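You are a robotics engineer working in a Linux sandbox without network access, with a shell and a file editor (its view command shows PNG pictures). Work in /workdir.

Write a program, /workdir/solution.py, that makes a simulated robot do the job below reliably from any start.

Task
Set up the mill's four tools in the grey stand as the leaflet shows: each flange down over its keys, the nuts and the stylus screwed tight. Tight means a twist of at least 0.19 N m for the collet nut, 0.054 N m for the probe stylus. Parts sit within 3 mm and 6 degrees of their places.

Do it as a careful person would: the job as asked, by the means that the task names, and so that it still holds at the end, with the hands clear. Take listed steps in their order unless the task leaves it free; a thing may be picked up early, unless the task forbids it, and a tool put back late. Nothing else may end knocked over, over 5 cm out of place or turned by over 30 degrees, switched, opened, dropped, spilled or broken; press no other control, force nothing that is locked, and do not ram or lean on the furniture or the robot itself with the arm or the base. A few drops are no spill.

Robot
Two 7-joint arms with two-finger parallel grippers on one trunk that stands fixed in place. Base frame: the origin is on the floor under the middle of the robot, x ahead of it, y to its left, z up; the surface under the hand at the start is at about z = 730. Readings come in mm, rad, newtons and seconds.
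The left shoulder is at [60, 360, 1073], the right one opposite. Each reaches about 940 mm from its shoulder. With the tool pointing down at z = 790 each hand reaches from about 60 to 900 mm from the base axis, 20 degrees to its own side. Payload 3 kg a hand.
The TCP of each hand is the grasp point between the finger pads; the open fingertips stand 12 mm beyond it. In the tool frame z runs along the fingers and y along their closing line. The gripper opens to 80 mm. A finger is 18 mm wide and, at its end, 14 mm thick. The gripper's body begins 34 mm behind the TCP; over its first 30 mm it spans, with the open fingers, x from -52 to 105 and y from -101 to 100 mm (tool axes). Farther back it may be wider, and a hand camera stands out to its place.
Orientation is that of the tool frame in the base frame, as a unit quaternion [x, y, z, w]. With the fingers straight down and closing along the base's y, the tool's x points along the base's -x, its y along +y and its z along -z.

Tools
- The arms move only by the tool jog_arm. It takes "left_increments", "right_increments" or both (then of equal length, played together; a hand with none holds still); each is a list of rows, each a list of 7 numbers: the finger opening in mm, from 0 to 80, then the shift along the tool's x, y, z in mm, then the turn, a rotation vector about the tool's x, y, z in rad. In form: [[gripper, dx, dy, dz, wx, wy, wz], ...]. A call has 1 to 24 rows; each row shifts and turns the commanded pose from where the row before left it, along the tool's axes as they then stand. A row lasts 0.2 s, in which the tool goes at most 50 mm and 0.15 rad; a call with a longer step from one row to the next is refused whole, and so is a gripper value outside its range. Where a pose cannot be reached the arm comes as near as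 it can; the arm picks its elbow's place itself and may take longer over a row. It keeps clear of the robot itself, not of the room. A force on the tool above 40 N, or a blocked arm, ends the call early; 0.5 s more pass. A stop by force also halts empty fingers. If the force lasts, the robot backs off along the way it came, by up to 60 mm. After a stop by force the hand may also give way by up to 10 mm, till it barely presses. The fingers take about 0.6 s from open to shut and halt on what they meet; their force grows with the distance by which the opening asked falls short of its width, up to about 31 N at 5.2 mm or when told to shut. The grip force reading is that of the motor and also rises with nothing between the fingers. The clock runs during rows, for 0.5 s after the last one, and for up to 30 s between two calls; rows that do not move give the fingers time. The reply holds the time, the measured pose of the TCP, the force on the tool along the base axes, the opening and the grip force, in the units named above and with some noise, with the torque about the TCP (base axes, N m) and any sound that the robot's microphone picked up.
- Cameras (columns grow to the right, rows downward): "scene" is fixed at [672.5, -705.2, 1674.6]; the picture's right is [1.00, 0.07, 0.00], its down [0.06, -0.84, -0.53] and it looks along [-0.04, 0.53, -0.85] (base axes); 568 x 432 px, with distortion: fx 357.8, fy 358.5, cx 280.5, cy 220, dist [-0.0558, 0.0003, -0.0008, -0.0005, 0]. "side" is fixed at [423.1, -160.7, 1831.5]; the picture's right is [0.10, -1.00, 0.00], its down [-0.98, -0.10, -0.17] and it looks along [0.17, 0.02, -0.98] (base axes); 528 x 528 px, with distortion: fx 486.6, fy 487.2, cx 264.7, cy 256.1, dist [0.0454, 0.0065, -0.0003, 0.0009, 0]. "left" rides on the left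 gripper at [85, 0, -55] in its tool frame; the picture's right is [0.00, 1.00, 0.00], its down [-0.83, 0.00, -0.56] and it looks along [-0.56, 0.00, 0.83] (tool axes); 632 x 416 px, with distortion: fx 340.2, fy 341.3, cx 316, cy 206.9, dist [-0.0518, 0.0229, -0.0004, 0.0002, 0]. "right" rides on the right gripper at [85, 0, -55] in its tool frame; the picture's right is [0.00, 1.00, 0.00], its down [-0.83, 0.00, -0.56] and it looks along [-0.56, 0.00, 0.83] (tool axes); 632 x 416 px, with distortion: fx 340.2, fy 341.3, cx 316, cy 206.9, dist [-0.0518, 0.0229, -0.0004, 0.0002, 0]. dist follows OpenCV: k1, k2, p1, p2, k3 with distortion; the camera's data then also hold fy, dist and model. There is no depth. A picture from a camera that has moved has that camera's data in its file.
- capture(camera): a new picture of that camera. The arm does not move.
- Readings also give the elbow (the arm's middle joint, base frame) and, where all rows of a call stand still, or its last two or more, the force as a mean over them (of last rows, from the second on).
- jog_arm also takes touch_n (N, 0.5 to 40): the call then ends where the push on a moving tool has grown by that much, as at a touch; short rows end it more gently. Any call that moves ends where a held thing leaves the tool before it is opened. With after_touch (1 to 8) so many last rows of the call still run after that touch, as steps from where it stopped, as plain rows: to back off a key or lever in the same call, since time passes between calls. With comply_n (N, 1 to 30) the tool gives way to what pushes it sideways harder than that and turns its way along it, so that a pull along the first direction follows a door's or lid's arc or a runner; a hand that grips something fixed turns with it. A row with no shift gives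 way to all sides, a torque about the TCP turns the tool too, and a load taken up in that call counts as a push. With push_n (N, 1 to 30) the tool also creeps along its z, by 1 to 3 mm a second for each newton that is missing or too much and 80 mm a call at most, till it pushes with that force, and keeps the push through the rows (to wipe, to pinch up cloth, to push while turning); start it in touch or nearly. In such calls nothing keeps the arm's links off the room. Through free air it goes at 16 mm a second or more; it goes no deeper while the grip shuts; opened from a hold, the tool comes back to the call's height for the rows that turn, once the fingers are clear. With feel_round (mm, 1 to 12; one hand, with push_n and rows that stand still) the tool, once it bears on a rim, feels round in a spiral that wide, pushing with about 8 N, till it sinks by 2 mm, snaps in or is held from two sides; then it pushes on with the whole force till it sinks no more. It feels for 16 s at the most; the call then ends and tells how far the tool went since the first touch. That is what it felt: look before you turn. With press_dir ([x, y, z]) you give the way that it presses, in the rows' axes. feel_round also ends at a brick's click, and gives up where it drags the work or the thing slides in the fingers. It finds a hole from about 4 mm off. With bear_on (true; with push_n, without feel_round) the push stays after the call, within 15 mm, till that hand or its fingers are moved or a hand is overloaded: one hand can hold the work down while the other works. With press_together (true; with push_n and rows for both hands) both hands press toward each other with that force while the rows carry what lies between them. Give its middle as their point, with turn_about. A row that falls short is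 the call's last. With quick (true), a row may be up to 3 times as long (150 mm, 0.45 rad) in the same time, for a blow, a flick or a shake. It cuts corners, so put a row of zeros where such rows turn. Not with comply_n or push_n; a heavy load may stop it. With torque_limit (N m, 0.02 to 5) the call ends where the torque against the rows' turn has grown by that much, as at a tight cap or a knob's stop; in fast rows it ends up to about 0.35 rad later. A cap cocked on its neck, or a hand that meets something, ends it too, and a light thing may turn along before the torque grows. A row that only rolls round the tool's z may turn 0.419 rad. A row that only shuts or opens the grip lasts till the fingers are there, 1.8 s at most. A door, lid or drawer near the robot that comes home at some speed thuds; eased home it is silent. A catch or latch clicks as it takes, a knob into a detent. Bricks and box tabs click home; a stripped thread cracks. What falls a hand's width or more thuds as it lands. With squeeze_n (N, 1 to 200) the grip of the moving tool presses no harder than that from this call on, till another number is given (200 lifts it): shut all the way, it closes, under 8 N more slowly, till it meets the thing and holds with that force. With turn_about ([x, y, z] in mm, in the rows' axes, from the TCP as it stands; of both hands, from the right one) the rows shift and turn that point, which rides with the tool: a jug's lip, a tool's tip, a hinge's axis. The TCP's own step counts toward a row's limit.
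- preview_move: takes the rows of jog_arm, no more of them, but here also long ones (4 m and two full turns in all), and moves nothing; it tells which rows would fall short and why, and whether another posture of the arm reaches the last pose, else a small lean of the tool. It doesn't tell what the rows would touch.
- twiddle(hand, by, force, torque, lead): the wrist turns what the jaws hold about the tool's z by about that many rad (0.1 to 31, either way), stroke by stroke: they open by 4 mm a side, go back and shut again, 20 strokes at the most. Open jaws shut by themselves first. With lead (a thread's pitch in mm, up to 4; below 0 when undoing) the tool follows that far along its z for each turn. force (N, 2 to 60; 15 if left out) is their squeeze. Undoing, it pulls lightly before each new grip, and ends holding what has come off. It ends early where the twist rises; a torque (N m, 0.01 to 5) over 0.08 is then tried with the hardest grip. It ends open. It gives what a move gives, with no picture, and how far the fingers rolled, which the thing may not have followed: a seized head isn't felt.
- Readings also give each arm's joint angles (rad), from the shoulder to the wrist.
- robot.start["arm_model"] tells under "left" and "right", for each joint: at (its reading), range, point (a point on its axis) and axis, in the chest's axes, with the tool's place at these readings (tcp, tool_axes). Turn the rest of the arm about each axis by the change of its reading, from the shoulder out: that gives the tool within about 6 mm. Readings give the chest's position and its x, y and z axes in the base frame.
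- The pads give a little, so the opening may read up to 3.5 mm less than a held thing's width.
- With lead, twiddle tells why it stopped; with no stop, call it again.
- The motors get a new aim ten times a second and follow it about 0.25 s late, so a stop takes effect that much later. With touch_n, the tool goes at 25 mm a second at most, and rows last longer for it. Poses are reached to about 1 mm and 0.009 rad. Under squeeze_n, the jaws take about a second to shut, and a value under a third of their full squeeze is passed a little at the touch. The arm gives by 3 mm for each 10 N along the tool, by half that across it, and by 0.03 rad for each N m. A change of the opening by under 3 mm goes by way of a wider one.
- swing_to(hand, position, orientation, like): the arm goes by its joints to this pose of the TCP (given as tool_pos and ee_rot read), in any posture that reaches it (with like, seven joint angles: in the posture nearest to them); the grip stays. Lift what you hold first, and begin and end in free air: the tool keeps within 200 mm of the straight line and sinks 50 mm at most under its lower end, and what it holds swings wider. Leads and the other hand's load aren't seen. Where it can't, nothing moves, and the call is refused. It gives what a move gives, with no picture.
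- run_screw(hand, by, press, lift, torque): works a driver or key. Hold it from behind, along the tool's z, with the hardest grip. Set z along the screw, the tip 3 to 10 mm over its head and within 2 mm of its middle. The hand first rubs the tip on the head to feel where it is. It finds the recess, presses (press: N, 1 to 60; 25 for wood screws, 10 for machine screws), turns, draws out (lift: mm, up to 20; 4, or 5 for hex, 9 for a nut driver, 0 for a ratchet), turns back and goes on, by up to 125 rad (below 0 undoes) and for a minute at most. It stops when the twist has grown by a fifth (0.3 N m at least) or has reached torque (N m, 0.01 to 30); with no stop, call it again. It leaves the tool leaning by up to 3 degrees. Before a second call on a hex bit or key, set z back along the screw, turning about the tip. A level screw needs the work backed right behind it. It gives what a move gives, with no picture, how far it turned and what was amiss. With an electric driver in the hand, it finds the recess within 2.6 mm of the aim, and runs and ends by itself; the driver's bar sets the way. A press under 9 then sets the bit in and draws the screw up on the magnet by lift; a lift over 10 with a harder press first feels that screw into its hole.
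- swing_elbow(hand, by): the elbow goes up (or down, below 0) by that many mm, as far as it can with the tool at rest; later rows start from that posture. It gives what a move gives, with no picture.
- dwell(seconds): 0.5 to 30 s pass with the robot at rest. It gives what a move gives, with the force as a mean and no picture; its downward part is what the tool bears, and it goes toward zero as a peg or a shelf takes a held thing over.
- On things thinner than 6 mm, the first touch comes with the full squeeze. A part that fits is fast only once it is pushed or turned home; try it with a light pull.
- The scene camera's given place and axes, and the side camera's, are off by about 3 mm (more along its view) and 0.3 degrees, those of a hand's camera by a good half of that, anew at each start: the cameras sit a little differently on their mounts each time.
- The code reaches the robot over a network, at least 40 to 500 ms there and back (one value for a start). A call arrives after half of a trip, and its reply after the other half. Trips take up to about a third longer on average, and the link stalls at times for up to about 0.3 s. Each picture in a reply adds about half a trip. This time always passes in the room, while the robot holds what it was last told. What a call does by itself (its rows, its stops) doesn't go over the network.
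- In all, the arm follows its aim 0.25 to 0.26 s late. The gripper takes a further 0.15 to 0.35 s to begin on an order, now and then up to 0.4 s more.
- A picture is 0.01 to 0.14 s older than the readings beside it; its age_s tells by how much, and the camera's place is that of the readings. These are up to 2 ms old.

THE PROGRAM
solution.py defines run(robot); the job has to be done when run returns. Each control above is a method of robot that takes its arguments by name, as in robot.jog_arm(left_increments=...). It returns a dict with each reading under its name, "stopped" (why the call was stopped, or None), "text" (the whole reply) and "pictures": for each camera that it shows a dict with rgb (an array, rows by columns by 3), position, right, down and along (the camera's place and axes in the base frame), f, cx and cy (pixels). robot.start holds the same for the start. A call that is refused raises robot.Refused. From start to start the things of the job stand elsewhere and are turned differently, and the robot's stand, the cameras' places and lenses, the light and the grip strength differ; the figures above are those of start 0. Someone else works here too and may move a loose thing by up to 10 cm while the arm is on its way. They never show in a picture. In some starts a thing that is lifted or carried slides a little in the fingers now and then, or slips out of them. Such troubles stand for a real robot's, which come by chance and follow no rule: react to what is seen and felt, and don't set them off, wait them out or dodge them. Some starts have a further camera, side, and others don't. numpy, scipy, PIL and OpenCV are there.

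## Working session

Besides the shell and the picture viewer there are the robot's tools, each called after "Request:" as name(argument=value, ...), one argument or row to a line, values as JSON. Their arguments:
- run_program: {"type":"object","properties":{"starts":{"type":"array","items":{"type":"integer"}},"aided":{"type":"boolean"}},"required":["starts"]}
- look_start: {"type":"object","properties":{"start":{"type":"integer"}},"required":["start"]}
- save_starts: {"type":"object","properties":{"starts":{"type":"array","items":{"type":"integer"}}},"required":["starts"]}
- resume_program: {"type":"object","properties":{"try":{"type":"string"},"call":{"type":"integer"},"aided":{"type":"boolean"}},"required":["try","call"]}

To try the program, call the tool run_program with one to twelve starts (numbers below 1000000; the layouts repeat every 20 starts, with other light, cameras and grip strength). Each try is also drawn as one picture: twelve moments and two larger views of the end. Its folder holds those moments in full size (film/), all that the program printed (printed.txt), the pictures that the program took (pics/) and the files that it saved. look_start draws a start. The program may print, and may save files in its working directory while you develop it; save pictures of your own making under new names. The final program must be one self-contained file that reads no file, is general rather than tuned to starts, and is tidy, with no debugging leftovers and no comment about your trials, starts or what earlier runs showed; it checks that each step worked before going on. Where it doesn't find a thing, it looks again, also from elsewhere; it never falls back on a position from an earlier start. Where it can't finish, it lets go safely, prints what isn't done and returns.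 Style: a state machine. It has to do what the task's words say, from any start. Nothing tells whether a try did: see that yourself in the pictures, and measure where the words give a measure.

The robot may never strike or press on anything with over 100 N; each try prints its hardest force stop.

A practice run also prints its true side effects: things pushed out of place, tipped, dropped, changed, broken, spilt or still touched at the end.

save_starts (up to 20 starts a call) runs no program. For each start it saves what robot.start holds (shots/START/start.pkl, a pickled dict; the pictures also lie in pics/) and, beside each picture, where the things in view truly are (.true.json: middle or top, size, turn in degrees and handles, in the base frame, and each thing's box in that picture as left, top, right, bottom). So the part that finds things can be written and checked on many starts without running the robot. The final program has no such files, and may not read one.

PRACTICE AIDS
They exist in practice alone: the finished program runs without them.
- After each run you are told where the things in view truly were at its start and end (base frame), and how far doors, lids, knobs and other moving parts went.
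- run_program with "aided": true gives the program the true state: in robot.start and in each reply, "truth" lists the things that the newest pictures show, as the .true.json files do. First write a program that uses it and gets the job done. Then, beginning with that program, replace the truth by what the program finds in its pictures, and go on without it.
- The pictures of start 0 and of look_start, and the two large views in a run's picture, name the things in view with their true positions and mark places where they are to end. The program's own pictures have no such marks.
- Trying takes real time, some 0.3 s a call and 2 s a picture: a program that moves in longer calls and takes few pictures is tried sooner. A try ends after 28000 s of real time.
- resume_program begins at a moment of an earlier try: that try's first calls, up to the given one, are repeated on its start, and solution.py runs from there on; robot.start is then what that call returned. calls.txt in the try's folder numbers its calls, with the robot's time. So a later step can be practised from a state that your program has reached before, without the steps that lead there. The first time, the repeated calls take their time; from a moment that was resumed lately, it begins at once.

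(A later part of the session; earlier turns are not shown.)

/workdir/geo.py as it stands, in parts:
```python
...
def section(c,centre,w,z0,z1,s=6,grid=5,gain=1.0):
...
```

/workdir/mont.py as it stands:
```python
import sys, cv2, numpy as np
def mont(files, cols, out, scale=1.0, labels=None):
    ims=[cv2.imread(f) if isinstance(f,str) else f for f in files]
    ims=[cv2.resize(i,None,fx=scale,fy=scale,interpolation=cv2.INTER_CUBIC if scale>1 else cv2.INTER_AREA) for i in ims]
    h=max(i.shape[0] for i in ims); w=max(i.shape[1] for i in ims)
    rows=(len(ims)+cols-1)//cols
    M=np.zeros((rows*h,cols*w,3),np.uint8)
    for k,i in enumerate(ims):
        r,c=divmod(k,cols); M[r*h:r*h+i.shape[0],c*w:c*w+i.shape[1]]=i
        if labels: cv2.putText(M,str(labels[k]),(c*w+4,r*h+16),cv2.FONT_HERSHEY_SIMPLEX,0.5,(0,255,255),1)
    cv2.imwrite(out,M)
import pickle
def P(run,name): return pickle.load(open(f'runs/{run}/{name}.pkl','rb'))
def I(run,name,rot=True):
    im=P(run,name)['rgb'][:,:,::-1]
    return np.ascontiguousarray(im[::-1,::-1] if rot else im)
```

View /workdir/v/a.png

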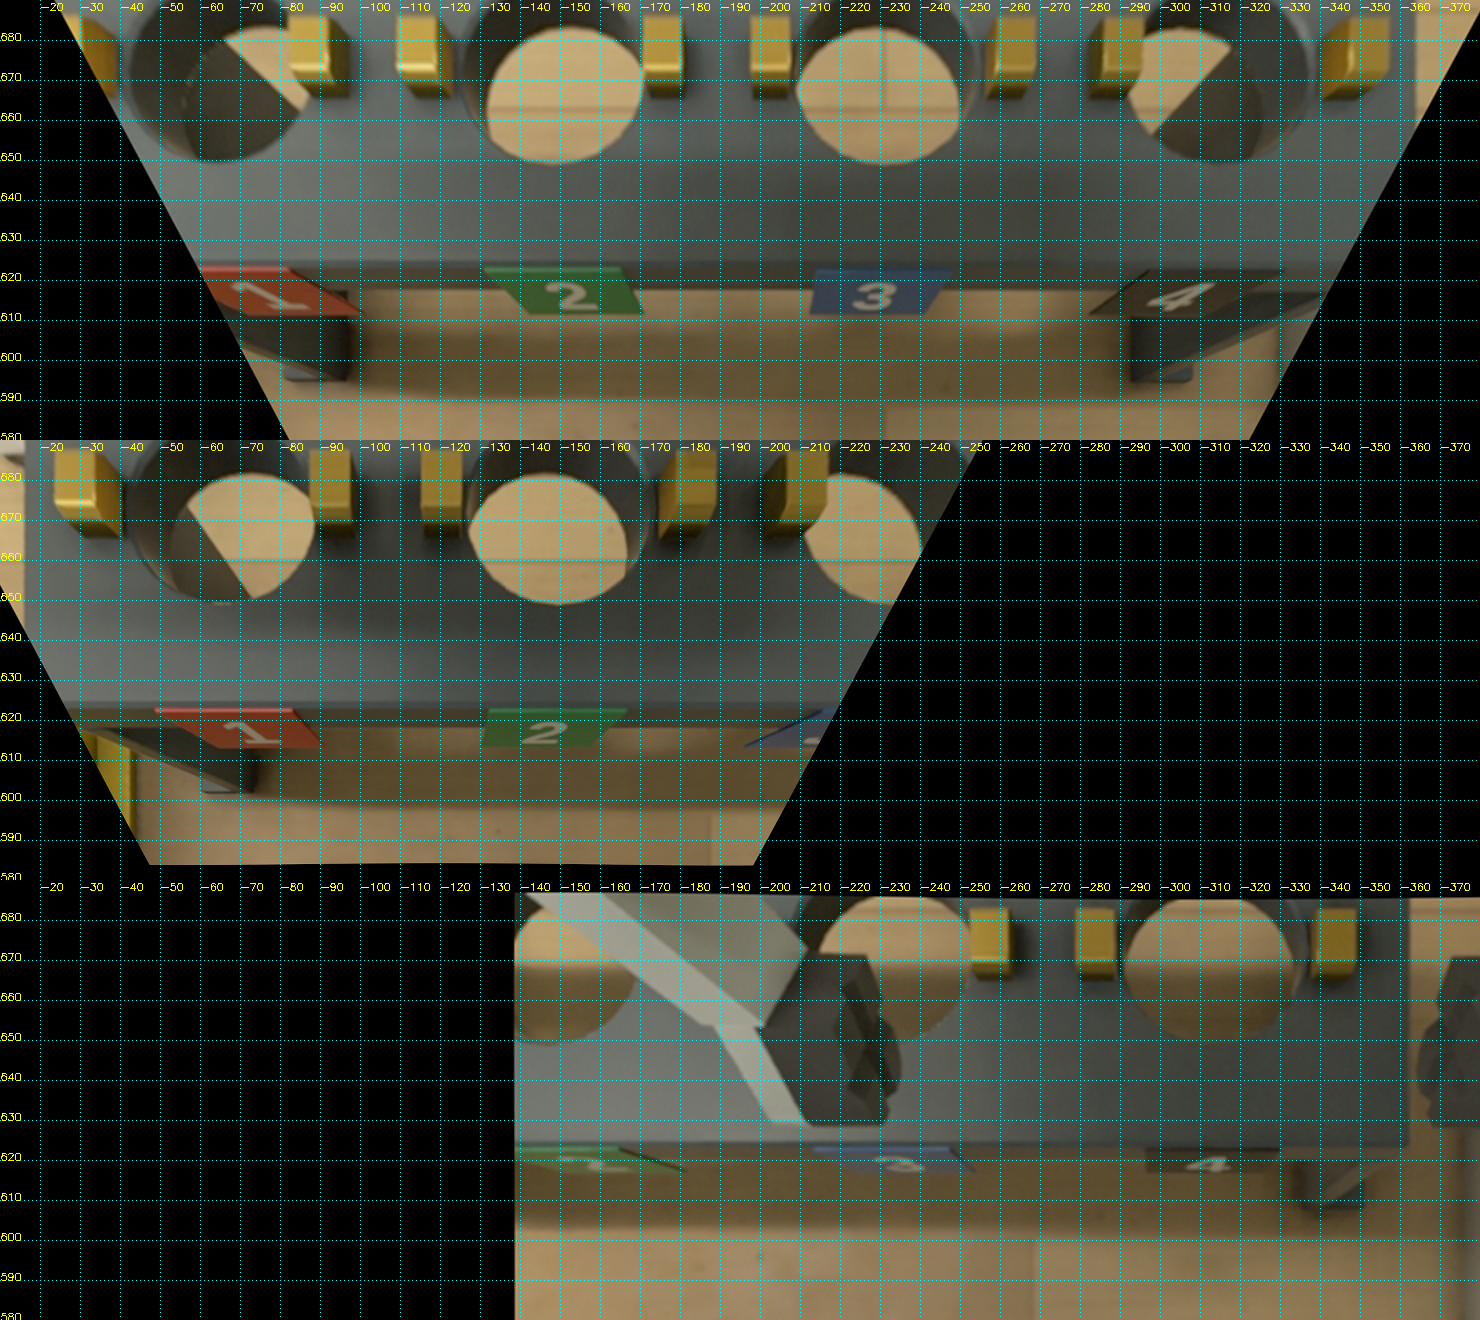

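```bash
cd /workdir; cat > exp/base.py <<'E'
import numpy as np, cv2, pickle, math, time
from scipy.spatial.transform import Rotation as Rot
np.set_printoptions(suppress=True,linewidth=200)
DOWN=np.diag([-1.0,1.0,-1.0])
def Rz(a): return Rot.from_euler('z',a).as_matrix()
def ori(yaw=0,pitch=0):
    return Rz(math.radians(yaw))@Rot.from_euler('y',-math.radians(pitch)).as_matrix()@DOWN
class Arm:
    def __init__(s,robot,side):
        s.r=robot;s.side=side;s.last=robot.start;s.grip=80.0;s.n=0;s.v=True
        s.p,s.R=s.meas()
    def meas(s):
        return np.array(s.last[s.side+'_tool_pos'],float),Rot.from_quat(s.last[s.side+'_ee_rot']).as_matrix()
    def g(s,k): return s.last[s.side+'_'+k]
    def jog(s,rows,**k):
        s.last=s.r.jog_arm(**{s.side+'_increments':[[float(x) for x in r] for r in rows]},**k)
        return s.last
    def rows(s,p,R,step=40,rstep=0.12,n=None):
        p0,R0=s.p,s.R
        rv=Rot.from_matrix(R0.T@R).as_rotvec()
        n=n or max(1,int(math.ceil(max(np.linalg.norm(p-p0)/step,np.linalg.norm(rv)/rstep))))
        rows=[];Rc=R0
        for i in range(n):
            d=Rc.T@((p-p0)/n)
            rows.append([s.grip,*d,*(rv/n)])
            Rc=Rc@Rot.from_rotvec(rv/n).as_matrix()
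        return rows
    def show(s,tag=''):
        m,Rm=s.meas()
        print(s.side[0],tag,'at',m,'err',(m-s.p).round(1),(1000*Rot.from_matrix(Rm@s.R.T).as_rotvec()).round(0),'F',s.g('force'),'T',s.g('ft_torque'),'op',s.g('opening'),s.g('finger_force'),'t',s.last['clock'],s.last['stopped'] or '', s.extra())
    def extra(s):
        return [l for l in s.last['text'].split('\n') if not l.startswith(('clock','left_','right_','chest','left joints','right joints'))] or ''
    def go(s,p,R=None,step=40,rstep=0.12,n=None,still=0,tag='go',**k):
        p=np.array(p,float);R=s.R if R is None else R
        rows=s.rows(p,R,step,rstep,n)+[[s.grip,0,0,0,0,0,0]]*still
        for i in range(0,len(rows),24):
            s.jog(rows[i:i+24],**k)
            if s.last['stopped']: break
        s.p,s.R=p,R
        if s.v: s.show(tag)
        if s.last['stopped'] or 'push_n' in k or 'comply_n' in k: s.p,s.R=s.meas()
        return s.last
    def fix(s,p,R=None,n=3,tol=0.15):
        p=np.array(p,float);R=s.R if R is None else R
        for i in range(n):
            s.p,s.R=s.meas()
            if np.abs(s.p-p).max()<tol and np.linalg.norm(Rot.from_matrix(s.R@R.T).as_rotvec())<0.0025: break
            s.go(p,R,still=1,tag='fix')
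        s.p,s.R=p,R
    def hand(s,g,still=1,**k):
        s.grip=g; s.jog([[g,0,0,0,0,0,0]]*(1+still),**k); s.show('grip %g'%g)
    def dwell(s,t=0.5):
        s.last=s.r.dwell(seconds=t); s.show('dwell')
    def snap(s,name,cam=None):
        cam=cam or s.side
        r=s.r.capture(camera=cam)
        d=dict(r['pictures'][cam]); d['tool_pos']=r.get(s.side+'_tool_pos'); d['ee_rot']=r.get(s.side+'_ee_rot'); d['truth']=r.get('truth'); d['opening']=r.get(s.side+'_opening')
        pickle.dump(d,open(name+'.pkl','wb'))
        return d
    def truth(s,*names):
        t=s.r.capture(camera=s.side).get('truth') or []
        for x in t:
            if any(n in x['name'] for n in names): print('   TRUE',x['name'],x['centre'],x['yaw'],x['tilt'],x['foot_top_z'],{k:v for k,v in x.items() if k not in('name','centre','yaw','tilt','foot_top_z','size','box')} or '')
        return t
E
cat > exp/e2.py <<'E'
def run(robot):
    A=Arm(robot,'right');L=Arm(robot,'left')
    L.go([450,480,1100],ori())
    A.go([672,-230,900],ori()); A.dwell();A.dwell();A.dwell(1);A.dwell(2)
    A.fix([672,-230,900],n=5); A.dwell(1)
    for k in range(4):
        A.go(A.p+[0.3,0,0],still=1)
    for k in range(4):
        A.go(A.p+[0,0.3,0],still=1)
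    for k in range(3):
        A.go(A.p+[0,0,-10],still=1)
    for yaw in (0,45,90,-45,-90):
        A.go([672,-230,880],ori(yaw),still=2); A.snap(f'cal{yaw}')
        print([l for l in A.last['text'].split('\n') if 'allow' in l],A.g('joint angles'))
    A.go([600,-100,1000],ori(0))
    A.go([641,173,960],ori(15),still=2);print(A.g('joint angles'))
    A.fix([641,173,960]);A.snap('probe')
    print(robot.preview_move(right_increments=[[80,0,0,85,0,0,0],[80,0,0,-95,0,0,0],[80,0,0,-30,0,0,0],[80,0,0,-30,0,0,0],[80,0,0,-30,0,0,0]]))
    A.go([641,173,1000],ori(15),still=2);print(A.g('joint angles'))
    A.go([560,-100,1000],ori(0))
    A.hand(40);A.snap('f40');A.hand(16);A.snap('f16');A.hand(0);A.snap('f0')
E
cat exp/base.py exp/e2.py > solution.py
```

```text
(no output)
```

Request:
run_program(
  starts=[0],
  aided=true,
)

```text
start 0: the program ran to its end; ended at 58 s after 48 calls; force stops 0; side effects: none; picture: runs/003_start0/film.png
truly, at the start (base frame, mm): collet chuck middle [559.0, 173.0, 808.0], turned -65.0 degrees; large collet middle [547.0, -512.0, 763.0], turned -90.0 degrees; end mill middle [667.0, -446.0, 771.0], turned -90.0 degrees; collet chuck middle [559.0, 91.0, 808.0], turned -125.0 degrees; medium collet middle [547.0, -570.0, 763.0], turned -90.0 degrees; chamfer mill middle [667.0, -490.0, 769.0], turned -90.0 degrees; collet chuck middle [641.0, 91.0, 808.0], turned -30.0 degrees; small collet middle [547.0, -454.0, 763.0], turned -90.0 degrees; twist drill middle [667.0, -534.0, 774.0], turned -90.0 degrees; touch probe middle [641.0, 173.0, 818.0], turned -75.0 degrees; collet nut middle [602.0, -449.0, 766.0], turned -93.0 degrees; collet nut middle [596.0, -516.0, 766.0], turned -90.0 degrees; collet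 nut middle [607.0, -576.0, 766.0], turned -90.0 degrees; probe stylus middle [667.0, -578.0, 771.0], turned -90.0 degrees; toe strap middle [581.0, 433.0, 737.0], turned 3.0 degrees; setting block middle [730.0, 418.0, 748.0], turned 0.0 degrees
truly, at the end (base frame, mm): collet chuck middle [559.0, 173.0, 808.0], turned -65.0 degrees; large collet middle [547.0, -512.0, 763.0], turned -90.0 degrees; end mill middle [667.0, -446.0, 771.0], turned -90.0 degrees; collet chuck middle [559.0, 91.0, 808.0], turned -125.0 degrees; medium collet middle [547.0, -570.0, 763.0], turned -90.0 degrees; chamfer mill middle [667.0, -490.0, 769.0], turned -90.0 degrees; collet chuck middle [641.0, 91.0, 808.0], turned -30.0 degrees; small collet middle [547.0, -454.0, 763.0], turned -90.0 degrees; twist drill middle [667.0, -534.0, 774.0], turned -90.0 degrees; touch probe middle [641.0, 173.0, 818.0], turned -75.0 degrees; collet nut middle [602.0, -449.0, 766.0], turned -93.0 degrees; collet nut middle [596.0, -516.0, 766.0], turned -90.0 degrees; collet nut middle [607.0, -576.0, 766.0], turned -90.0 degrees; probe stylus middle [667.0, -578.0, 771.0], turned -90.0 degrees; toe strap middle [581.0, 505.0, 737.0], turned -2.0 degrees; toe strap middle [581.0, 433.0, 737.0], turned 3.0 degrees
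': [61.0, 62.0, 147.0], 'yaw': -125.0, 'tilt': 0, 'foot_top_z': [735.0, 882.0]}, {'name': 'medium collet', 'centre': [547.0, -570.0, 763.0], 'size': [25.0, 25.0, 35.0], 'yaw': -90.0, 'tilt': 0, 'foot_top_z': [746.0, 781.0]}, {'name': 'chamfer mill', 'centre': [667.0, -490.0, 769.0], 'size': [12.0, 12.0, 70.0], 'yaw': -90.0, 'tilt': 0, 'foot_top_z': [734.0, 804.0]}, {'name': 'collet chuck', 'centre': [641.0, 91.0, 808.0], 'size': [61.0, 62.0, 147.0], 'yaw': -30.0, 'tilt': 0, 'foot_top_z': [735.0, 882.0]}, {'name': 'small collet', 'centre': [547.0, -454.0, 763.0], 'size': [25.0, 25.0, 35.0], 'yaw': -90.0, 'tilt': 0, 'foot_top_z': [746.0, 781.0]}, {'name': 'twist drill', 'centre': [667.0, -534.0, 774.0], 'size': [8.0, 8.0, 80.0], 'yaw': -90.0, 'tilt': 0, 'foot_top_z': [734.0, 814.0]}, {'name': 'touch probe', 'centre': [641.0, 173.0, 818.0], 'size': [61.0, 62.0, 166.0], 'yaw': -75.0, 'tilt': 0, 'foot_top_z': [735.0, 901.0]}, {'name': 'collet nut', 'centre': [602.0, -449.0, 766.0], 'size': [42.0, 42.0, 25.0], 'yaw': -93.0, 'tilt': 0, 'foot_top_z': [754.0, 779.0]}, {'name': 'collet nut', 'centre': [596.0, -516.0, 766.0], 'size': [42.0, 42.0, 25.0], 'yaw': -90.0, 'tilt': 0, 'foot_top_z': [754.0, 779.0]}, {'name': 'collet nut', 'centre': [607.0, -576.0, 766.0], 'size': [42.0, 42.0, 25.0], 'yaw': -90.0, 'tilt': 0, 'foot_top_z': [754.0, 779.0]}, {'name': 'probe stylus', 'centre': [667.0, -578.0, 771.0], 'size': [14.0, 14.0, 49.0], 'yaw': -90.0, 'tilt': 0, 'foot_top_z': [747.0, 796.0]}, {'name': 'setting block', 'centre': [730.0, 418.0, 748.0], 'size': [42.0, 22.0, 32.0], 'yaw': 0.0, 'tilt': 0, 'foot_top_z': [732.0, 764.0]}, {'name': 'toe strap', 'centre': [581.0, 433.0, 737.0], 'size': [100.0, 30.0, 14.0], 'yaw': 3.0, 'tilt': 0, 'foot_top_z': [730.0, 744.0]}], 'pictures': {}}
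r go at [ 640.8  173.1 1000.6] err [-0.2  0.1  0.6] [ 1. -8. -1.] F [0.2, 0.9, -0.1] T [0.0, -0.01, 0.0] op 79.7 0.2 t 51.0  
[0.672, 0.977, 0.168, 0.747, -0.145, 1.421, 0.524]
r go at [ 558.6 -100.3  998.1] err [-1.4 -0.3 -1.9] [ 6. -6.  2.] F [-0.2, 0.5, 0.3] T [0.0, -0.01, 0.02] op 79.7 0.2 t 53.2  
r grip 40 at [ 559.  -100.4  998.3] err [-1.  -0.4 -1.7] [ 6. -6.  2.] F [0.5, 0.2, -0.9] T [0.04, -0.07, 0.02] op 40.1 0.0 t 54.7  
r grip 16 at [ 558.9 -100.4  998.3] err [-1.1 -0.4 -1.7] [ 6. -6.  2.] F [0.1, -0.8, 0.2] T [-0.05, 0.03, -0.01] op 15.9 0.0 t 56.2  
r grip 0 at [ 558.9 -100.4  998.3] err [-1.1 -0.4 -1.7] [ 6. -6.  2.] F [0.2, -0.3, 0.5] T [0.02, -0.01, 0.03] op 0.0 24.5 t 57.5
```

```bash
cd /workdir; cut -c1-600 runs/003_start0/printed.txt | head -36
```

```text
l go at [ 448.9  480.7 1099.7] err [-1.1  0.7 -0.3] [-4. -2.  0.] F [-0.4, -0.6, -0.5] T [0.02, 0.01, 0.05] op 80.1 0.0 t 2.0  
r go at [ 672.1 -229.7  899.7] err [ 0.1  0.3 -0.3] [0. 2. 0.] F [0.1, 0.7, 1.2] T [-0.01, -0.02, -0.01] op 79.7 0.0 t 3.7  
r dwell at [ 672.1 -229.9  899.2] err [ 0.1  0.1 -0.8] [0. 0. 0.] F [-0.3, -1.3, -0.1] T [-0.02, 0.02, 0.01] op 79.7 0.1 t 4.8  
r dwell at [ 672.1 -229.9  899.2] err [ 0.1  0.1 -0.8] [0. 0. 0.] F [-0.9, 0.2, -0.1] T [-0.03, -0.02, 0.01] op 79.7 0.0 t 5.9  
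r dwell at [ 672.1 -229.9  899.2] err [ 0.1  0.1 -0.8] [0. 0. 0.] F [-0.4, 0.3, -0.6] T [-0.02, -0.01, 0.03] op 79.7 0.1 t 7.5  
r dwell at [ 672.1 -229.9  899.2] err [ 0.1  0.1 -0.8] [0. 0. 0.] F [0.4, 0.0, 0.1] T [0.0, 0.03, -0.01] op 79.7 0.1 t 10.0  
r fix at [ 672.  -229.9  900.6] err [0.  0.1 0.6] [0. 0. 0.] F [-0.5, 0.6, 0.9] T [0.04, 0.0, 0.01] op 79.7 0.0 t 11.0  
r fix at [ 672.  -229.8  900.5] err [0.  0.2 0.5] [0. 0. 0.] F [-0.3, 0.2, -0.1] T [-0.01, -0.02, -0.03] op 79.7 0.1 t 11.9  
r fix at [ 671.3 -230.9  899.5] err [-0.7 -0.9 -0.5] [0. 0. 0.] F [0.5, 0.0, 0.5] T [0.0, 0.0, 0.02] op 79.7 0.0 t 12.9  
r fix at [ 672.6 -230.   899.6] err [ 0.6  0.  -0.4] [0. 0. 0.] F [-0.1, -0.3, 0.7] T [0.01, 0.0, -0.01] op 79.7 0.2 t 13.9  
r fix at [ 671.6 -230.   900.7] err [-0.4  0.   0.7] [0. 0. 0.] F [0.3, 0.3, 0.2] T [0.01, 0.02, 0.0] op 79.7 0.0 t 14.8  
r dwell at [ 671.6 -230.   900.7] err [-0.4  0.   0.7] [0. 0. 0.] F [0.6, -0.2, 0.1] T [0.0, 0.01, 0.0] op 79.7 0.0 t 16.4  
r go at [ 671.6 -230.   900.7] err [-0.7  0.   0.7] [0. 0. 0.] F [-0.3, 0.7, -0.4] T [0.04, -0.03, -0.02] op 79.7 0.1 t 17.4  
r go at [ 672.5 -229.9  900.6] err [-0.1  0.1  0.6] [0. 0. 0.] F [0.3, 0.4, -0.3] T [-0.01, 0.0, -0.01] op 79.7 0.1 t 18.4  
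r go at [ 672.5 -229.9  900.7] err [-0.4  0.1  0.7] [0. 0. 0.] F [-0.2, 0.5, 0.2] T [0.02, -0.01, 0.04] op 79.7 0.0 t 19.3  
r go at [ 672.5 -229.9  900.6] err [-0.7  0.1  0.6] [0. 0. 0.] F [-0.1, 0.6, 0.2] T [-0.03, -0.03, 0.0] op 79.7 0.2 t 20.3  
r go at [ 672.5 -229.9  900.6] err [-0.7 -0.2  0.6] [0. 0. 0.] F [0.5, 0.2, -0.5] T [-0.01, -0.05, 0.02] op 79.7 0.0 t 21.3  
r go at [ 672.7 -229.   900.5] err [-0.5  0.4  0.5] [0. 0. 0.] F [-0.3, 0.1, 0.8] T [-0.02, 0.05, -0.01] op 79.7 0.0 t 22.2  
r go at [ 672.7 -229.1  900.5] err [-0.5 -0.   0.5] [0. 0. 0.] F [0.1, -0.2, 0.2] T [0.01, 0.02, 0.02] op 79.7 0.0 t 23.2  
r go at [ 672.7 -229.1  900.5] err [-0.5 -0.3  0.5] [0. 0. 0.] F [0.2, -0.5, 0.0] T [0.01, 0.0, 0.01] op 79.7 0.1 t 24.2  
r go at [ 672.5 -227.9  890.1] err [-0.7  0.9  0.1] [0. 0. 0.] F [0.0, 0.2, -0.1] T [-0.01, 0.02, 0.02] op 79.7 0.0 t 25.1  
r go at [ 672.8 -228.3  880.8] err [-0.4  0.5  0.8] [0. 0. 0.] F [-0.6, 0.0, 0.3] T [-0.01, 0.0, 0.01] op 79.7 0.0 t 26.1  
r go at [ 672.7 -229.5  870.7] err [-0.5 -0.7  0.7] [0. 0. 0.] F [-1.3, 0.0, -0.7] T [-0.03, 0.02, 0.0] op 79.7 0.0 t 27.1  
r go at [ 670.9 -229.9  880.7] err [-1.1  0.1  0.7] [0. 0. 0.] F [0.6, -0.2, -0.4] T [-0.03, 0.0, -0.03] op 79.7 0.1 t 28.3  
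["right joints allow a turn about the tool's z of: [2.443, -4.363]"] [0.113, 0.476, 0.101, 1.93, -0.068, 0.738, 0.253]
r go at [ 671.3 -230.1  881.1] err [-0.7 -0.1  1.1] [-3. -3. -1.] F [0.3, 0.2, 0.2] T [-0.02, -0.02, 0.0] op 79.7 0.1 t 30.8  
["right joints allow a turn about the tool's z of: [3.142, -3.665]"] [-0.01, 0.485, 0.234, 1.929, -0.164, 0.744, -0.466]
r go at [ 671.3 -230.2  880.6] err [-0.7 -0.2  0.6] [ 3. -3.  0.] F [-0.1, 1.0, 0.5] T [-0.01, -0.01, -0.01] op 79.7 0.0 t 33.3  
["right joints allow a turn about the tool's z of: [4.014, -2.793]"] [-0.143, 0.506, 0.372, 1.927, -0.258, 0.75, -1.196]
r go at [ 671.3 -230.   880.4] err [-0.7  0.   0.4] [1. 2. 1.] F [-0.4, 0.7, 0.9] T [-0.02, -0.02, -0.04] op 79.7 0.1 t 38.4  
["right joints allow a turn about the tool's z of: [1.571, -5.236]"] [0.251, 0.476, -0.044, 1.929, 0.031, 0.738, 0.972]
r go at [ 671.5 -229.7  880.8] err [-0.5  0.3  0.8] [ 4. -1.  3.] F [0.4, 0.1, 0.4] T [0.0, 0.0, 0.01] op 79.7 0.1 t 40.8  
["right joints allow a turn about the tool's z of: [0.873, -5.934]"] [0.38, 0.482, -0.18, 1.929, 0.129, 0.74, 1.691]
r go at [ 599.8  -99.5 1000.5] err [-0.2  0.5  0.5] [ 0. -4.  4.] F [0.1, 0.0, -1.5] T [-0.01, -0.02, -0.01] op 79.7 0.0 t 44.3  
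r go at [640.6 174.2 961.4] err [-0.4  1.2  1.4] [-0.  2.  1.] F [0.8, 0.3, 0.2] T [0.01, 0.06, 0.03] op 79.7 0.1 t 46.7  
[0.663, 0.99, 0.169, 0.826, -0.145, 1.337, 0.529]
```

```bash
cd /workdir; cat > exp/e3.py <<'E'
def run(robot):
    A=Arm(robot,'right');L=Arm(robot,'left')
    L.go([450,480,1100],ori())
    jobs=[((559,91),-125,-66,876),((559,173),-65,-148,876),((641,91),-30,-230,876),((641,173),-75,-312,876)]
    for k,((x,y),yaw,py,z) in enumerate(jobs):
        turn=-90-yaw
        y0=-turn/2
        A.grip=62
        A.go([x,y,960],ori(y0))
        A.go([x,y,z],step=20,still=1,touch_n=8)
        A.hand(0,still=3)
        A.snap(f'g{k}')
        A.go([x,y,z+10],step=5,still=3)
        A.go([x,y,z+100],step=25,still=3)
        A.snap(f'h{k}')
        A.truth('chuck','touch')
        A.go([x,y,z+160],step=30)
        A.go([672,py,z+160],ori(y0+turn),step=40,still=3)
        A.snap(f'i{k}')
        A.go([672,py,z+20],step=25,still=3)
        A.snap(f'j{k}')
        A.go([672,py,z-5],step=3,touch_n=6)
        A.dwell()
        A.hand(62,still=3)
        A.go([672,py,960],step=30)
        A.snap(f'k{k}')
        A.truth('chuck','touch')
E
cat exp/base.py exp/e3.py > solution.py
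```

```text
(no output)
```

Request:
run_program(
  starts=[0],
  aided=true,
)

```text
start 0: the program ran to its end; ended at 101 s after 77 calls; force stops 0; side effects: none; picture: runs/004_start0/film.png
truly, at the start (base frame, mm): collet chuck middle [559.0, 173.0, 808.0], turned -65.0 degrees; large collet middle [547.0, -512.0, 763.0], turned -90.0 degrees; end mill middle [667.0, -446.0, 771.0], turned -90.0 degrees; collet chuck middle [559.0, 91.0, 808.0], turned -125.0 degrees; medium collet middle [547.0, -570.0, 763.0], turned -90.0 degrees; chamfer mill middle [667.0, -490.0, 769.0], turned -90.0 degrees; collet chuck middle [641.0, 91.0, 808.0], turned -30.0 degrees; small collet middle [547.0, -454.0, 763.0], turned -90.0 degrees; twist drill middle [667.0, -534.0, 774.0], turned -90.0 degrees; touch probe middle [641.0, 173.0, 818.0], turned -75.0 degrees; collet nut middle [602.0, -449.0, 766.0], turned -93.0 degrees; collet nut middle [596.0, -516.0, 766.0], turned -90.0 degrees; collet nut middle [607.0, -576.0, 766.0], turned -90.0 degrees; probe stylus middle [667.0, -578.0, 771.0], turned -90.0 degrees; toe strap middle [581.0, 433.0, 737.0], turned 3.0 degrees; setting block middle [730.0, 418.0, 748.0], turned 0.0 degrees
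truly, at the end (base frame, mm): collet chuck middle [670.0, -148.0, 808.0], turned -90.0 degrees; large collet middle [547.0, -512.0, 763.0], turned -90.0 degrees; end mill middle [667.0, -446.0, 771.0], turned -90.0 degrees; collet chuck middle [671.0, -69.0, 812.0], turned -88.0 degrees; medium collet middle [547.0, -570.0, 763.0], turned -90.0 degrees; chamfer mill middle [667.0, -490.0, 769.0], turned -90.0 degrees; collet chuck middle [670.0, -230.0, 808.0], turned -90.0 degrees; small collet middle [547.0, -454.0, 763.0], turned -90.0 degrees; twist drill middle [667.0, -534.0, 774.0], turned -90.0 degrees; touch probe middle [670.0, -312.0, 818.0], turned -90.0 degrees; collet nut middle [602.0, -449.0, 766.0], turned -93.0 degrees; collet nut middle [596.0, -516.0, 766.0], turned -90.0 degrees; collet nut middle [607.0, -576.0, 766.0], turned -90.0 degrees; probe stylus middle [667.0, -578.0, 771.0], turned -90.0 degrees; leaflet middle [950.0, -120.0, 863.0], turned -80.0 degrees; toe strap middle [581.0, 505.0, 737.0], turned -2.0 degrees
 808.0] -90.0 0 [735.0, 882.0] 
   TRUE touch probe [641.0, 173.0, 818.0] -75.0 0 [735.0, 901.0] 
r go at [639.4 173.5 963. ] err [-1.6  0.5  3. ] [ 6. -2.  1.] F [0.3, 0.5, 0.8] T [0.01, 0.02, 0.02] op 62.4 0.0 t 77.9  
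r go at [638.2 173.8 878.8] err [-2.8  0.8  2.8] [ 6. -4.  1.] F [0.0, -0.3, -0.6] T [0.03, 0.01, 0.03] op 62.4 0.0 t 82.0  
r grip 0 at [638.5 173.3 878.5] err [-2.5  0.3  2.5] [ 6. -4. -1.] F [0.4, -2.9, 0.4] T [0.08, -0.13, -0.05] op 43.4 31.3 t 83.8  
r go at [638.4 174.1 885.2] err [-2.6  1.1 -0.8] [ 6. -2. -1.] F [0.2, -0.2, -10.1] T [-0.02, 0.06, 0.01] op 43.4 31.0 t 85.5  
r go at [638.6 172.9 977.2] err [-2.4 -0.1  1.2] [ 6. -2. -1.] F [0.1, -0.9, -10.2] T [0.02, 0.02, -0.01] op 43.4 31.2 t 87.5  
   TRUE collet chuck [670.0, -148.0, 808.0] -90.0 0 [735.0, 882.0] 
   TRUE collet chuck [671.0, -69.0, 812.0] -88.0 7 [735.0, 890.0] 
   TRUE collet chuck [670.0, -230.0, 808.0] -90.0 0 [735.0, 882.0] 
   TRUE touch probe [642.0, 173.0, 917.0] -75.0 0 [834.0, 1000.0] 
r go at [ 639.3  172.8 1037.6] err [-1.7 -0.2  1.6] [ 6. -2.  1.] F [-1.3, -0.8, -10.0] T [-0.04, 0.03, 0.02] op 43.4 31.2 t 88.8  
r go at [ 672.2 -311.8 1036.1] err [0.2 0.2 0.1] [6. 4. 5.] F [-0.3, 0.4, -10.2] T [-0.01, 0.04, 0.01] op 43.2 29.7 t 92.7  
r go at [ 671.5 -311.6  895.6] err [-0.5  0.4 -0.4] [6. 6. 5.] F [-1.5, -0.5, -10.3] T [-0.06, 0.13, 0.01] op 43.1 29.9 t 95.2  
r go at [ 671.8 -311.4  885.5] err [-0.2  0.6 14.5] [0. 6. 5.] F [0.4, -0.4, -9.7] T [0.0, -0.01, 0.01] op 43.1 29.1 t 97.1 stopped in row 6 (right hand): the force on the tool changed by as much as was asked; the commanded pose now lies on the row's line, as far along as the tool got ["stopped in row 6 (right hand): the force on the tool changed by as much as was asked; the commanded pose now lies on the row's line, as far along as the tool got"]
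r dwell at [ 671.4 -311.4  885.6] err [-0.4  0.   0.1] [-0. -4. -4.] F [0.1, -3.6, -8.9] T [-0.16, 0.0, 0.01] op 43.1 29.7 t 98.1  
r grip 62 at [ 672.4 -310.8  886.1] err [0.6 0.6 0.6] [-0. -4. -4.] F [0.6, 1.8, 0.0] T [0.0, 0.02, 0.03] op 62.2 0.1 t 99.9  
r go at [ 672.2 -312.6  959.9] err [ 0.2 -0.6 -0.1] [ 2. -4. -4.] F [-0.6, -1.0, 0.1] T [0.01, 0.02, -0.02] op 62.2 0.0 t 101.1  
   TRUE collet chuck [670.0, -148.0, 808.0] -90.0 0 [735.0, 882.0] 
   TRUE collet chuck [671.0, -69.0, 812.0] -88.0 7 [735.0, 890.0] 
   TRUE collet chuck [670.0, -230.0, 808.0] -90.0 0 [735.0, 882.0] 
   TRUE touch probe [670.0, -312.0, 818.0] -90.0 0 [735.0, 901.0]
```

```bash
cd /workdir; cut -c1-300 runs/004_start0/printed.txt | head -70
```

```text
l go at [ 448.9  480.7 1099.7] err [-1.1  0.7 -0.3] [-4. -2.  0.] F [-0.4, -0.6, -0.5] T [0.02, 0.01, 0.05] op 80.1 0.0 t 2.0  
r go at [559.5  91.9 959.5] err [ 0.5  0.9 -0.5] [-4.  3.  0.] F [0.3, -0.4, 0.5] T [0.06, 0.0, 0.02] op 61.7 0.1 t 4.3  
r go at [558.6  90.9 875.9] err [-0.4 -0.1 -0.1] [-2.  2.  2.] F [0.2, 0.0, -1.0] T [-0.04, -0.01, 0.01] op 61.7 0.0 t 8.4  
r grip 0 at [558.6  90.9 876. ] err [-0.4 -0.1  0. ] [-2.  2.  2.] F [-0.4, 0.4, 0.0] T [0.12, -0.01, 0.06] op 30.7 31.1 t 10.2  
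r go at [559.   91.2 882.4] err [ 0.   0.2 -3.6] [-2.  2.  2.] F [0.7, 0.8, -9.9] T [-0.01, -0.02, -0.02] op 30.5 30.7 t 11.9  
r go at [559.1  90.8 975.8] err [ 0.1 -0.2 -0.2] [-2.  2.  2.] F [0.0, 0.2, -9.5] T [-0.02, 0.02, 0.0] op 30.5 30.6 t 13.9  
   TRUE collet chuck [559.0, 173.0, 808.0] -65.0 0 [735.0, 882.0] 
   TRUE collet chuck [560.0, 90.0, 908.0] -123.0 1 [834.0, 982.0] 
   TRUE collet chuck [641.0, 91.0, 808.0] -30.0 0 [735.0, 882.0] 
   TRUE touch probe [641.0, 173.0, 818.0] -75.0 0 [735.0, 901.0] 
r go at [ 558.6   89.9 1035.4] err [-0.4 -1.1 -0.6] [-1.  4.  2.] F [0.9, -0.1, -10.4] T [0.02, 0.01, 0.02] op 30.5 30.5 t 15.1  
r go at [ 672.8  -67.2 1035.7] err [ 0.8 -1.2 -0.3] [ 2. -2. -0.] F [-0.3, 0.2, -8.7] T [0.01, -0.01, -0.01] op 30.5 30.7 t 17.4  
r go at [672.  -65.3 895.8] err [ 0.   0.7 -0.2] [ 2.  0. -0.] F [0.3, -0.4, -9.7] T [-0.01, 0.02, 0.0] op 30.5 30.4 t 19.9  
r go at [671.4 -66.4 883.5] err [-0.6 -0.4 12.5] [ 0.  0. -0.] F [0.3, 0.1, -8.7] T [-0.03, 0.01, 0.01] op 30.5 30.6 t 22.1 stopped in row 7 (right hand): the force on the tool changed by as much as was asked; the commanded pose now lies on the row's line, as far along as the tool got ["stopped in r
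r dwell at [671.5 -66.5 883.5] err [ 0.1 -0.1  0. ] [ 2.  0. -0.] F [-0.6, 0.1, -9.0] T [-0.04, 0.06, -0.01] op 30.5 29.9 t 23.1  
r grip 62 at [671.4 -66.4 883.5] err [0. 0. 0.] [ 2.  0. -0.] F [-0.7, -0.1, -1.0] T [-0.01, 0.01, 0.01] op 62.6 0.1 t 24.9  
r go at [671.2 -64.5 959. ] err [-0.8  1.5 -1. ] [ 0.  0. -2.] F [0.9, -0.3, -0.8] T [-0.01, 0.01, 0.03] op 62.6 0.1 t 26.1  
   TRUE collet chuck [559.0, 173.0, 808.0] -65.0 0 [735.0, 882.0] 
   TRUE collet chuck [671.0, -69.0, 812.0] -88.0 7 [735.0, 890.0] 
   TRUE collet chuck [641.0, 91.0, 808.0] -30.0 0 [735.0, 882.0] 
   TRUE touch probe [641.0, 173.0, 818.0] -75.0 0 [735.0, 901.0] 
r go at [558.9 173.  960.8] err [-0.1  0.   0.8] [-6.  1. -4.] F [0.8, 0.3, 0.2] T [0.01, 0.03, 0.01] op 62.6 0.0 t 28.3  
r go at [558.5 172.9 876. ] err [-0.5 -0.1  0. ] [-2.  4.  0.] F [0.4, 0.5, 0.0] T [0.01, 0.03, -0.02] op 62.6 0.0 t 32.4  
r grip 0 at [558.5 173.  876.1] err [-0.5  0.   0.1] [-2.  4. -2.] F [-0.3, 0.9, 0.5] T [-0.01, 0.03, -0.04] op 30.8 30.4 t 34.1  
r go at [558.8 172.8 885.8] err [-0.2 -0.2 -0.2] [-2.  2.  0.] F [0.1, -0.2, -10.0] T [0.02, 0.0, -0.02] op 30.4 30.6 t 35.8  
r go at [558.8 172.6 975.4] err [-0.2 -0.4 -0.6] [-2.  2.  0.] F [0.1, 0.4, -9.8] T [0.03, 0.01, 0.03] op 30.4 30.8 t 37.8  
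   TRUE collet chuck [560.0, 173.0, 907.0] -63.0 1 [833.0, 981.0] 
   TRUE collet chuck [671.0, -69.0, 812.0] -88.0 7 [735.0, 890.0] 
   TRUE collet chuck [641.0, 91.0, 808.0] -30.0 0 [735.0, 882.0] 
   TRUE touch probe [641.0, 173.0, 818.0] -75.0 0 [735.0, 901.0] 
r go at [ 559.1  172.6 1035.5] err [ 0.1 -0.4 -0.5] [-2.  4.  0.] F [-0.8, 0.3, -10.4] T [0.0, 0.03, 0.0] op 30.4 30.9 t 39.0  
r go at [ 673.4 -147.7 1035.8] err [ 1.4  0.3 -0.2] [0. 4. 6.] F [0.2, 0.4, -9.1] T [-0.01, 0.02, 0.02] op 30.4 31.0 t 42.0  
r go at [ 672.  -148.1  895.8] err [ 0.  -0.1 -0.2] [0. 4. 6.] F [-0.4, -0.4, -10.7] T [-0.02, 0.02, -0.04] op 30.4 30.9 t 44.4  
r go at [ 671.6 -148.7  883.7] err [-0.4 -0.7 12.7] [-2.  4.  6.] F [-1.4, -0.3, -8.6] T [-0.04, 0.05, 0.01] op 30.4 30.8 t 46.5 stopped in row 7 (right hand): the force on the tool changed by as much as was asked; the commanded pose now lies on the row's line, as far along as the tool got ["stopped
r dwell at [ 671.7 -148.4  883.6] err [ 0.1  0.3 -0.1] [ 0.  2. -2.] F [-2.7, -0.3, -8.5] T [-0.04, 0.19, -0.07] op 30.4 30.9 t 47.5  
r grip 62 at [ 672.5 -148.3  883.5] err [ 0.9  0.4 -0.2] [ 1. -8. -2.] F [0.5, 0.5, 0.1] T [0.0, 0.02, -0.04] op 62.6 0.1 t 49.3  
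r go at [ 672.7 -147.6  960. ] err [0.7 0.4 0. ] [ 1. -8. -2.] F [0.5, -0.6, -0.4] T [-0.01, 0.04, -0.03] op 62.6 0.0 t 50.5  
   TRUE collet chuck [670.0, -148.0, 808.0] -90.0 0 [735.0, 882.0] 
   TRUE collet chuck [671.0, -69.0, 812.0] -88.0 7 [735.0, 890.0] 
   TRUE collet chuck [641.0, 91.0, 808.0] -30.0 0 [735.0, 882.0] 
   TRUE touch probe [641.0, 173.0, 818.0] -75.0 0 [735.0, 901.0] 
r go at [643.   90.7 959.3] err [ 2.  -0.3 -0.7] [-3. -3. -4.] F [1.1, -0.9, 0.1] T [0.04, 0.0, 0.01] op 62.6 0.0 t 52.7  
r go at [642.6  92.8 875.8] err [ 1.6  1.8 -0.2] [-1. -2. -6.] F [-0.6, 0.9, 0.1] T [-0.02, 0.01, 0.01] op 62.6 0.0 t 56.8  
r grip 0 at [642.7  92.6 875.9] err [ 1.7  1.6 -0.1] [ 1. -2. -6.] F [0.1, -1.1, 1.4] T [-0.34, -0.1, 0.02] op 31.4 31.0 t 58.5  
r go at [643.2  92.  882.8] err [ 2.2  1.  -3.2] [ 1. -2. -6.] F [0.4, 1.0, -10.1] T [0.04, 0.0, 0.02] op 31.4 31.6 t 60.2  
r go at [642.3  92.  975.8] err [ 1.3  1.  -0.2] [ 1. -2. -6.] F [-0.9, 1.1, -11.4] T [0.03, 0.03, 0.01] op 31.4 31.4 t 62.2  
   TRUE collet chuck [670.0, -148.0, 808.0] -90.0 0 [735.0, 882.0] 
   TRUE collet chuck [671.0, -69.0, 812.0] -88.0 7 [735.0, 890.0] 
   TRUE collet chuck [641.0, 91.0, 908.0] -30.0 1 [834.0, 982.0] 
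   TRUE touch probe [641.0, 173.0, 818.0] -75.0 0 [735.0, 901.0] 
r go at [ 642.9   91.6 1035.1] err [ 1.9  0.6 -0.9] [-2. -1. -4.] F [0.5, -1.0, -10.5] T [0.03, 0.03, -0.01] op 31.4 30.7 t 63.4  
r go at [ 671.4 -229.8 1035. ] err [-0.6  0.2 -1. ] [ 0. -6. -0.] F [-0.6, 0.8, -9.3] T [-0.02, -0.02, 0.0] op 31.4 31.2 t 66.3  
r go at [ 672.2 -230.1  895.2] err [ 0.2 -0.1 -0.8] [ 0. -6. -9.] F [0.7, 0.7, -9.1] T [0.0, -0.03, 0.03] op 31.4 31.1 t 68.8  
r go at [ 672.5 -230.2  884.3] err [ 0.5 -0.2 13.3] [ -3.  -5. -10.] F [-0.1, -2.9, -7.9] T [-0.08, -0.05, -0.01] op 31.4 31.1 t 70.8 stopped in row 6 (right hand): the force on the tool changed by as much as was asked; the commanded pose now lies on the row's line, as far along as the tool got ["st
r dwell at [ 672.5 -230.1  884.3] err [0.  0.1 0. ] [-1. -2.  2.] F [0.1, -1.9, -8.4] T [-0.14, 0.01, 0.04] op 31.4 31.1 t 71.9  
r grip 62 at [ 672.7 -229.3  884.2] err [ 0.2  0.9 -0.1] [ 8. -2.  2.] F [-0.5, 1.3, 0.0] T [-0.02, 0.01, 0.0] op 62.4 0.0 t 73.6  
r go at [ 671.3 -228.7  960. ] err [-0.7  1.3  0. ] [ 8. -2.  2.] F [0.4, -0.5, -0.5] T [-0.01, 0.03, -0.02] op 62.4 0.0 t 74.8  
   TRUE collet chuck [670.0, -148.0, 808.0] -90.0 0 [735.0, 882.0] 
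   TRUE collet chuck [671.0, -69.0, 812.0] -88.0 7 [735.0, 890.0] 
   TRUE collet chuck [670.0, -230.0, 808.0] -90.0 0 [735.0, 882.0] 
   TRUE touch probe [641.0, 173.0, 818.0] -75.0 0 [735.0, 901.0] 
r go at [639.4 173.5 963. ] err [-1.6  0.5  3. ] [ 6. -2.  1.] F [0.3, 0.5, 0.8] T [0.01, 0.02, 0.02] op 62.4 0.0 t 77.9  
r go at [638.2 173.8 878.8] err [-2.8  0.8  2.8] [ 6. -4.  1.] F [0.0, -0.3, -0.6] T [0.03, 0.01, 0.03] op 62.4 0.0 t 82.0  
r grip 0 at [638.5 173.3 878.5] err [-2.5  0.3  2.5] [ 6. -4. -1.] F [0.4, -2.9, 0.4] T [0.08, -0.13, -0.05] op 43.4 31.3 t 83.8  
r go at [638.4 174.1 885.2] err [-2.6  1.1 -0.8] [ 6. -2. -1.] F [0.2, -0.2, -10.1] T [-0.02, 0.06, 0.01] op 43.4 31.0 t 85.5  
r go at [638.6 172.9 977.2] err [-2.4 -0.1  1.2] [ 6. -2. -1.] F [0.1, -0.9, -10.2] T [0.02, 0.02, -0.01] op 43.4 31.2 t 87.5  
   TRUE collet chuck [670.0, -148.0, 808.0] -90.0 0 [735.0, 882.0] 
   TRUE collet chuck [671.0, -69.0, 812.0] -88.0 7 [735.0, 890.0] 
   TRUE collet chuck [670.0, -230.0, 808.0] -90.0 0 [735.0, 882.0] 
   TRUE touch probe [642.0, 173.0, 917.0] -75.0 0 [834.0, 1000.0] 
```

```bash
cd /workdir; python3 -c "
from mont import *
R='004_start0'
mont([I(R,n) for n in ('g0','h0','j0','k0','j3','k3')],3,'v/b.png',1.0)
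"
```

```text
(no output)
```

View /workdir/v/b.png

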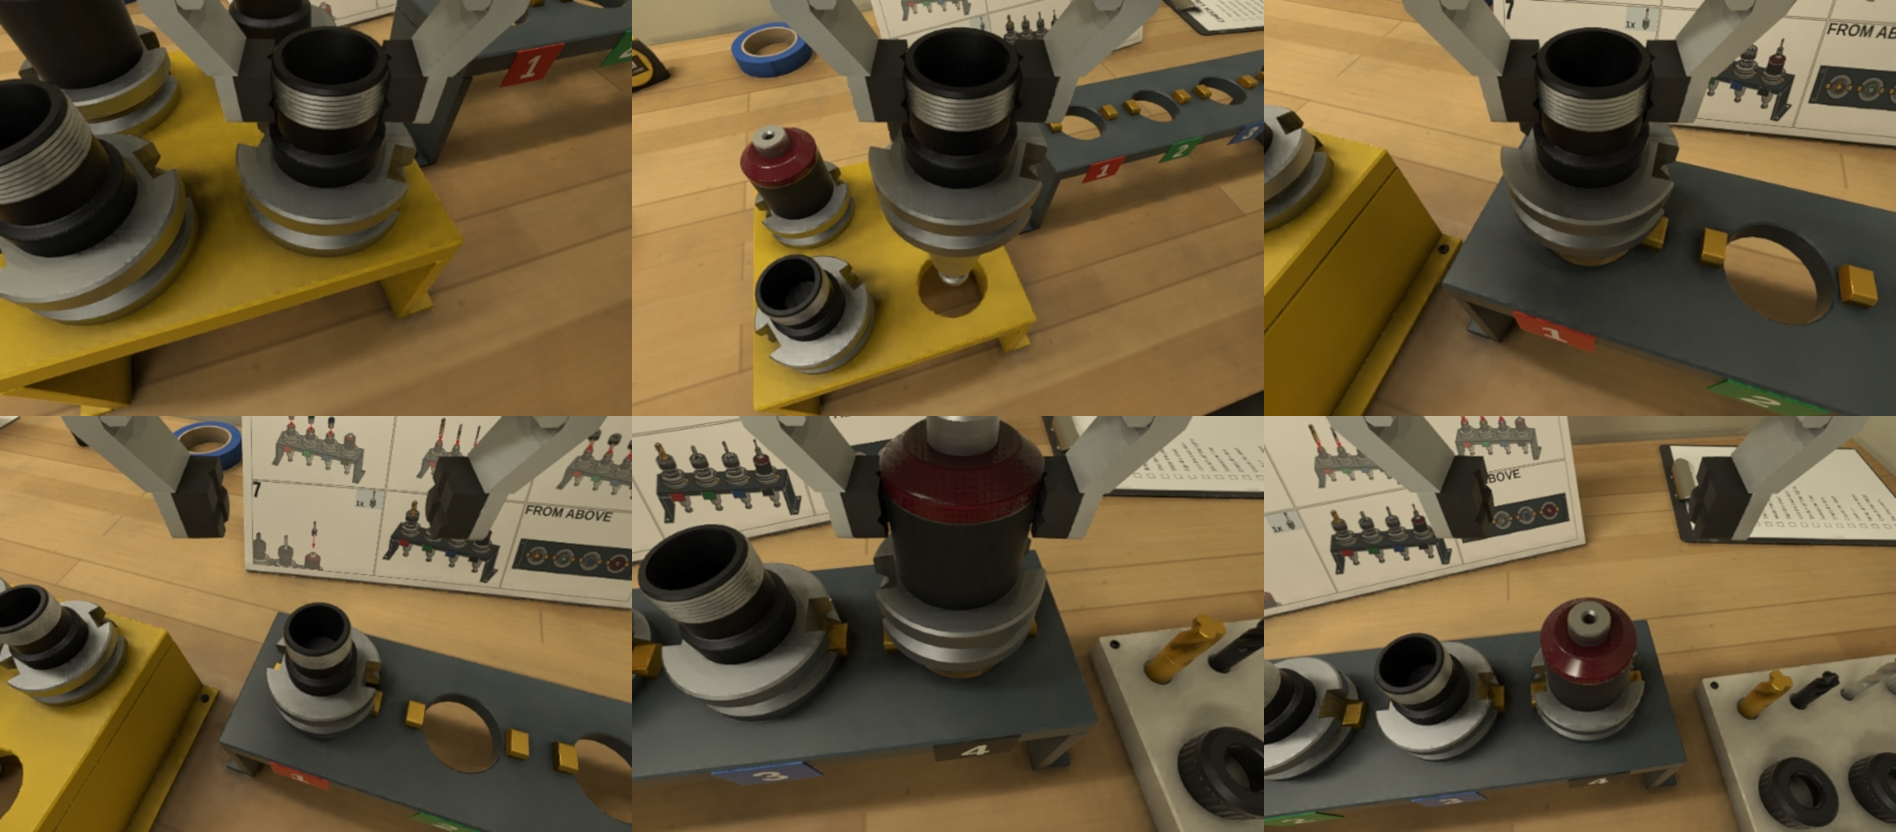

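```bash
cd /workdir; python3 -c "
from geo import *
R='002_start6'
c=P(R,'r11')
ims=[section(c,(547,-512),18,745,820,8,gain=1.5),section(c,(608,-510),26,745,820,8,gain=2.5)]
c=P(R,'r5')
ims+=[section(c,(667,y),12,745,820,8,gain=1.5) for y in (-446,-490,-534)]
c=P(R,'r7')
ims+=[section(c,(667,-578),12,745,820,8,gain=1.5)]
cv2.imwrite('v/a.png',np.hstack(ims))
"
cat > exp/e4.py <<'E'
def run(robot):
    A=Arm(robot,'right')
    A.grip=62
    A.go([670,-70,960],ori(15))
    A.go([670,-70,880],step=20,still=1,touch_n=8)
    A.hand(0,still=2)
    A.go([670,-66,890],step=5,still=2)
    A.truth('chuck')
    A.go([670,-66,890],ori(21),still=1)
    A.go([670,-66,870],step=3,touch_n=6)
    A.go(A.p,ori(9),n=12,push_n=6)
    A.truth('chuck')
    A.go(A.p,ori(15),n=4,push_n=6)
    A.dwell()
    A.hand(62,still=2)
    A.go([670,-66,960],ori(0),step=30)
    A.truth('chuck')
    for k,((x,y),py) in enumerate([((547,-512),-66),((547,-570),-148),((547,-454),-230)]):
        A.grip=40
        A.go([x,-400,960]); A.go([x,y,830],ori(0),still=1); A.fix([x,y,830],n=1)
        A.go([x,y,781],step=20,still=1,touch_n=8)
        A.hand(0,still=2)
        A.go([x,y,830],step=20,still=3)
        if k==0: A.snap(f'c{k}')
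        A.go([x,y,960]);A.go([670,py,960]);A.go([670,py,925],still=1);A.fix([670,py,925],n=1)
        if k==0: A.snap(f'd{k}')
        A.go([670,py,880],step=3,touch_n=4)
        if k==0: A.snap(f'e{k}')
        A.hand(40,still=2)
        A.go([670,py,960])
    A.truth('collet')
    A.go([660,-148,930],still=1);A.snap('f0')
    A.go([560,-148,920],ori(0,30),still=1);A.snap('f1')
    A.go([600,-300,960],ori(0))
E
cat exp/base.py exp/e4.py > solution.py; sed -i "s/s.last\['stopped'\] or '', s.extra())/s.extra())/" exp/base.py; cat exp/base.py exp/e4.py > solution.py
```

```text
(no output)
```

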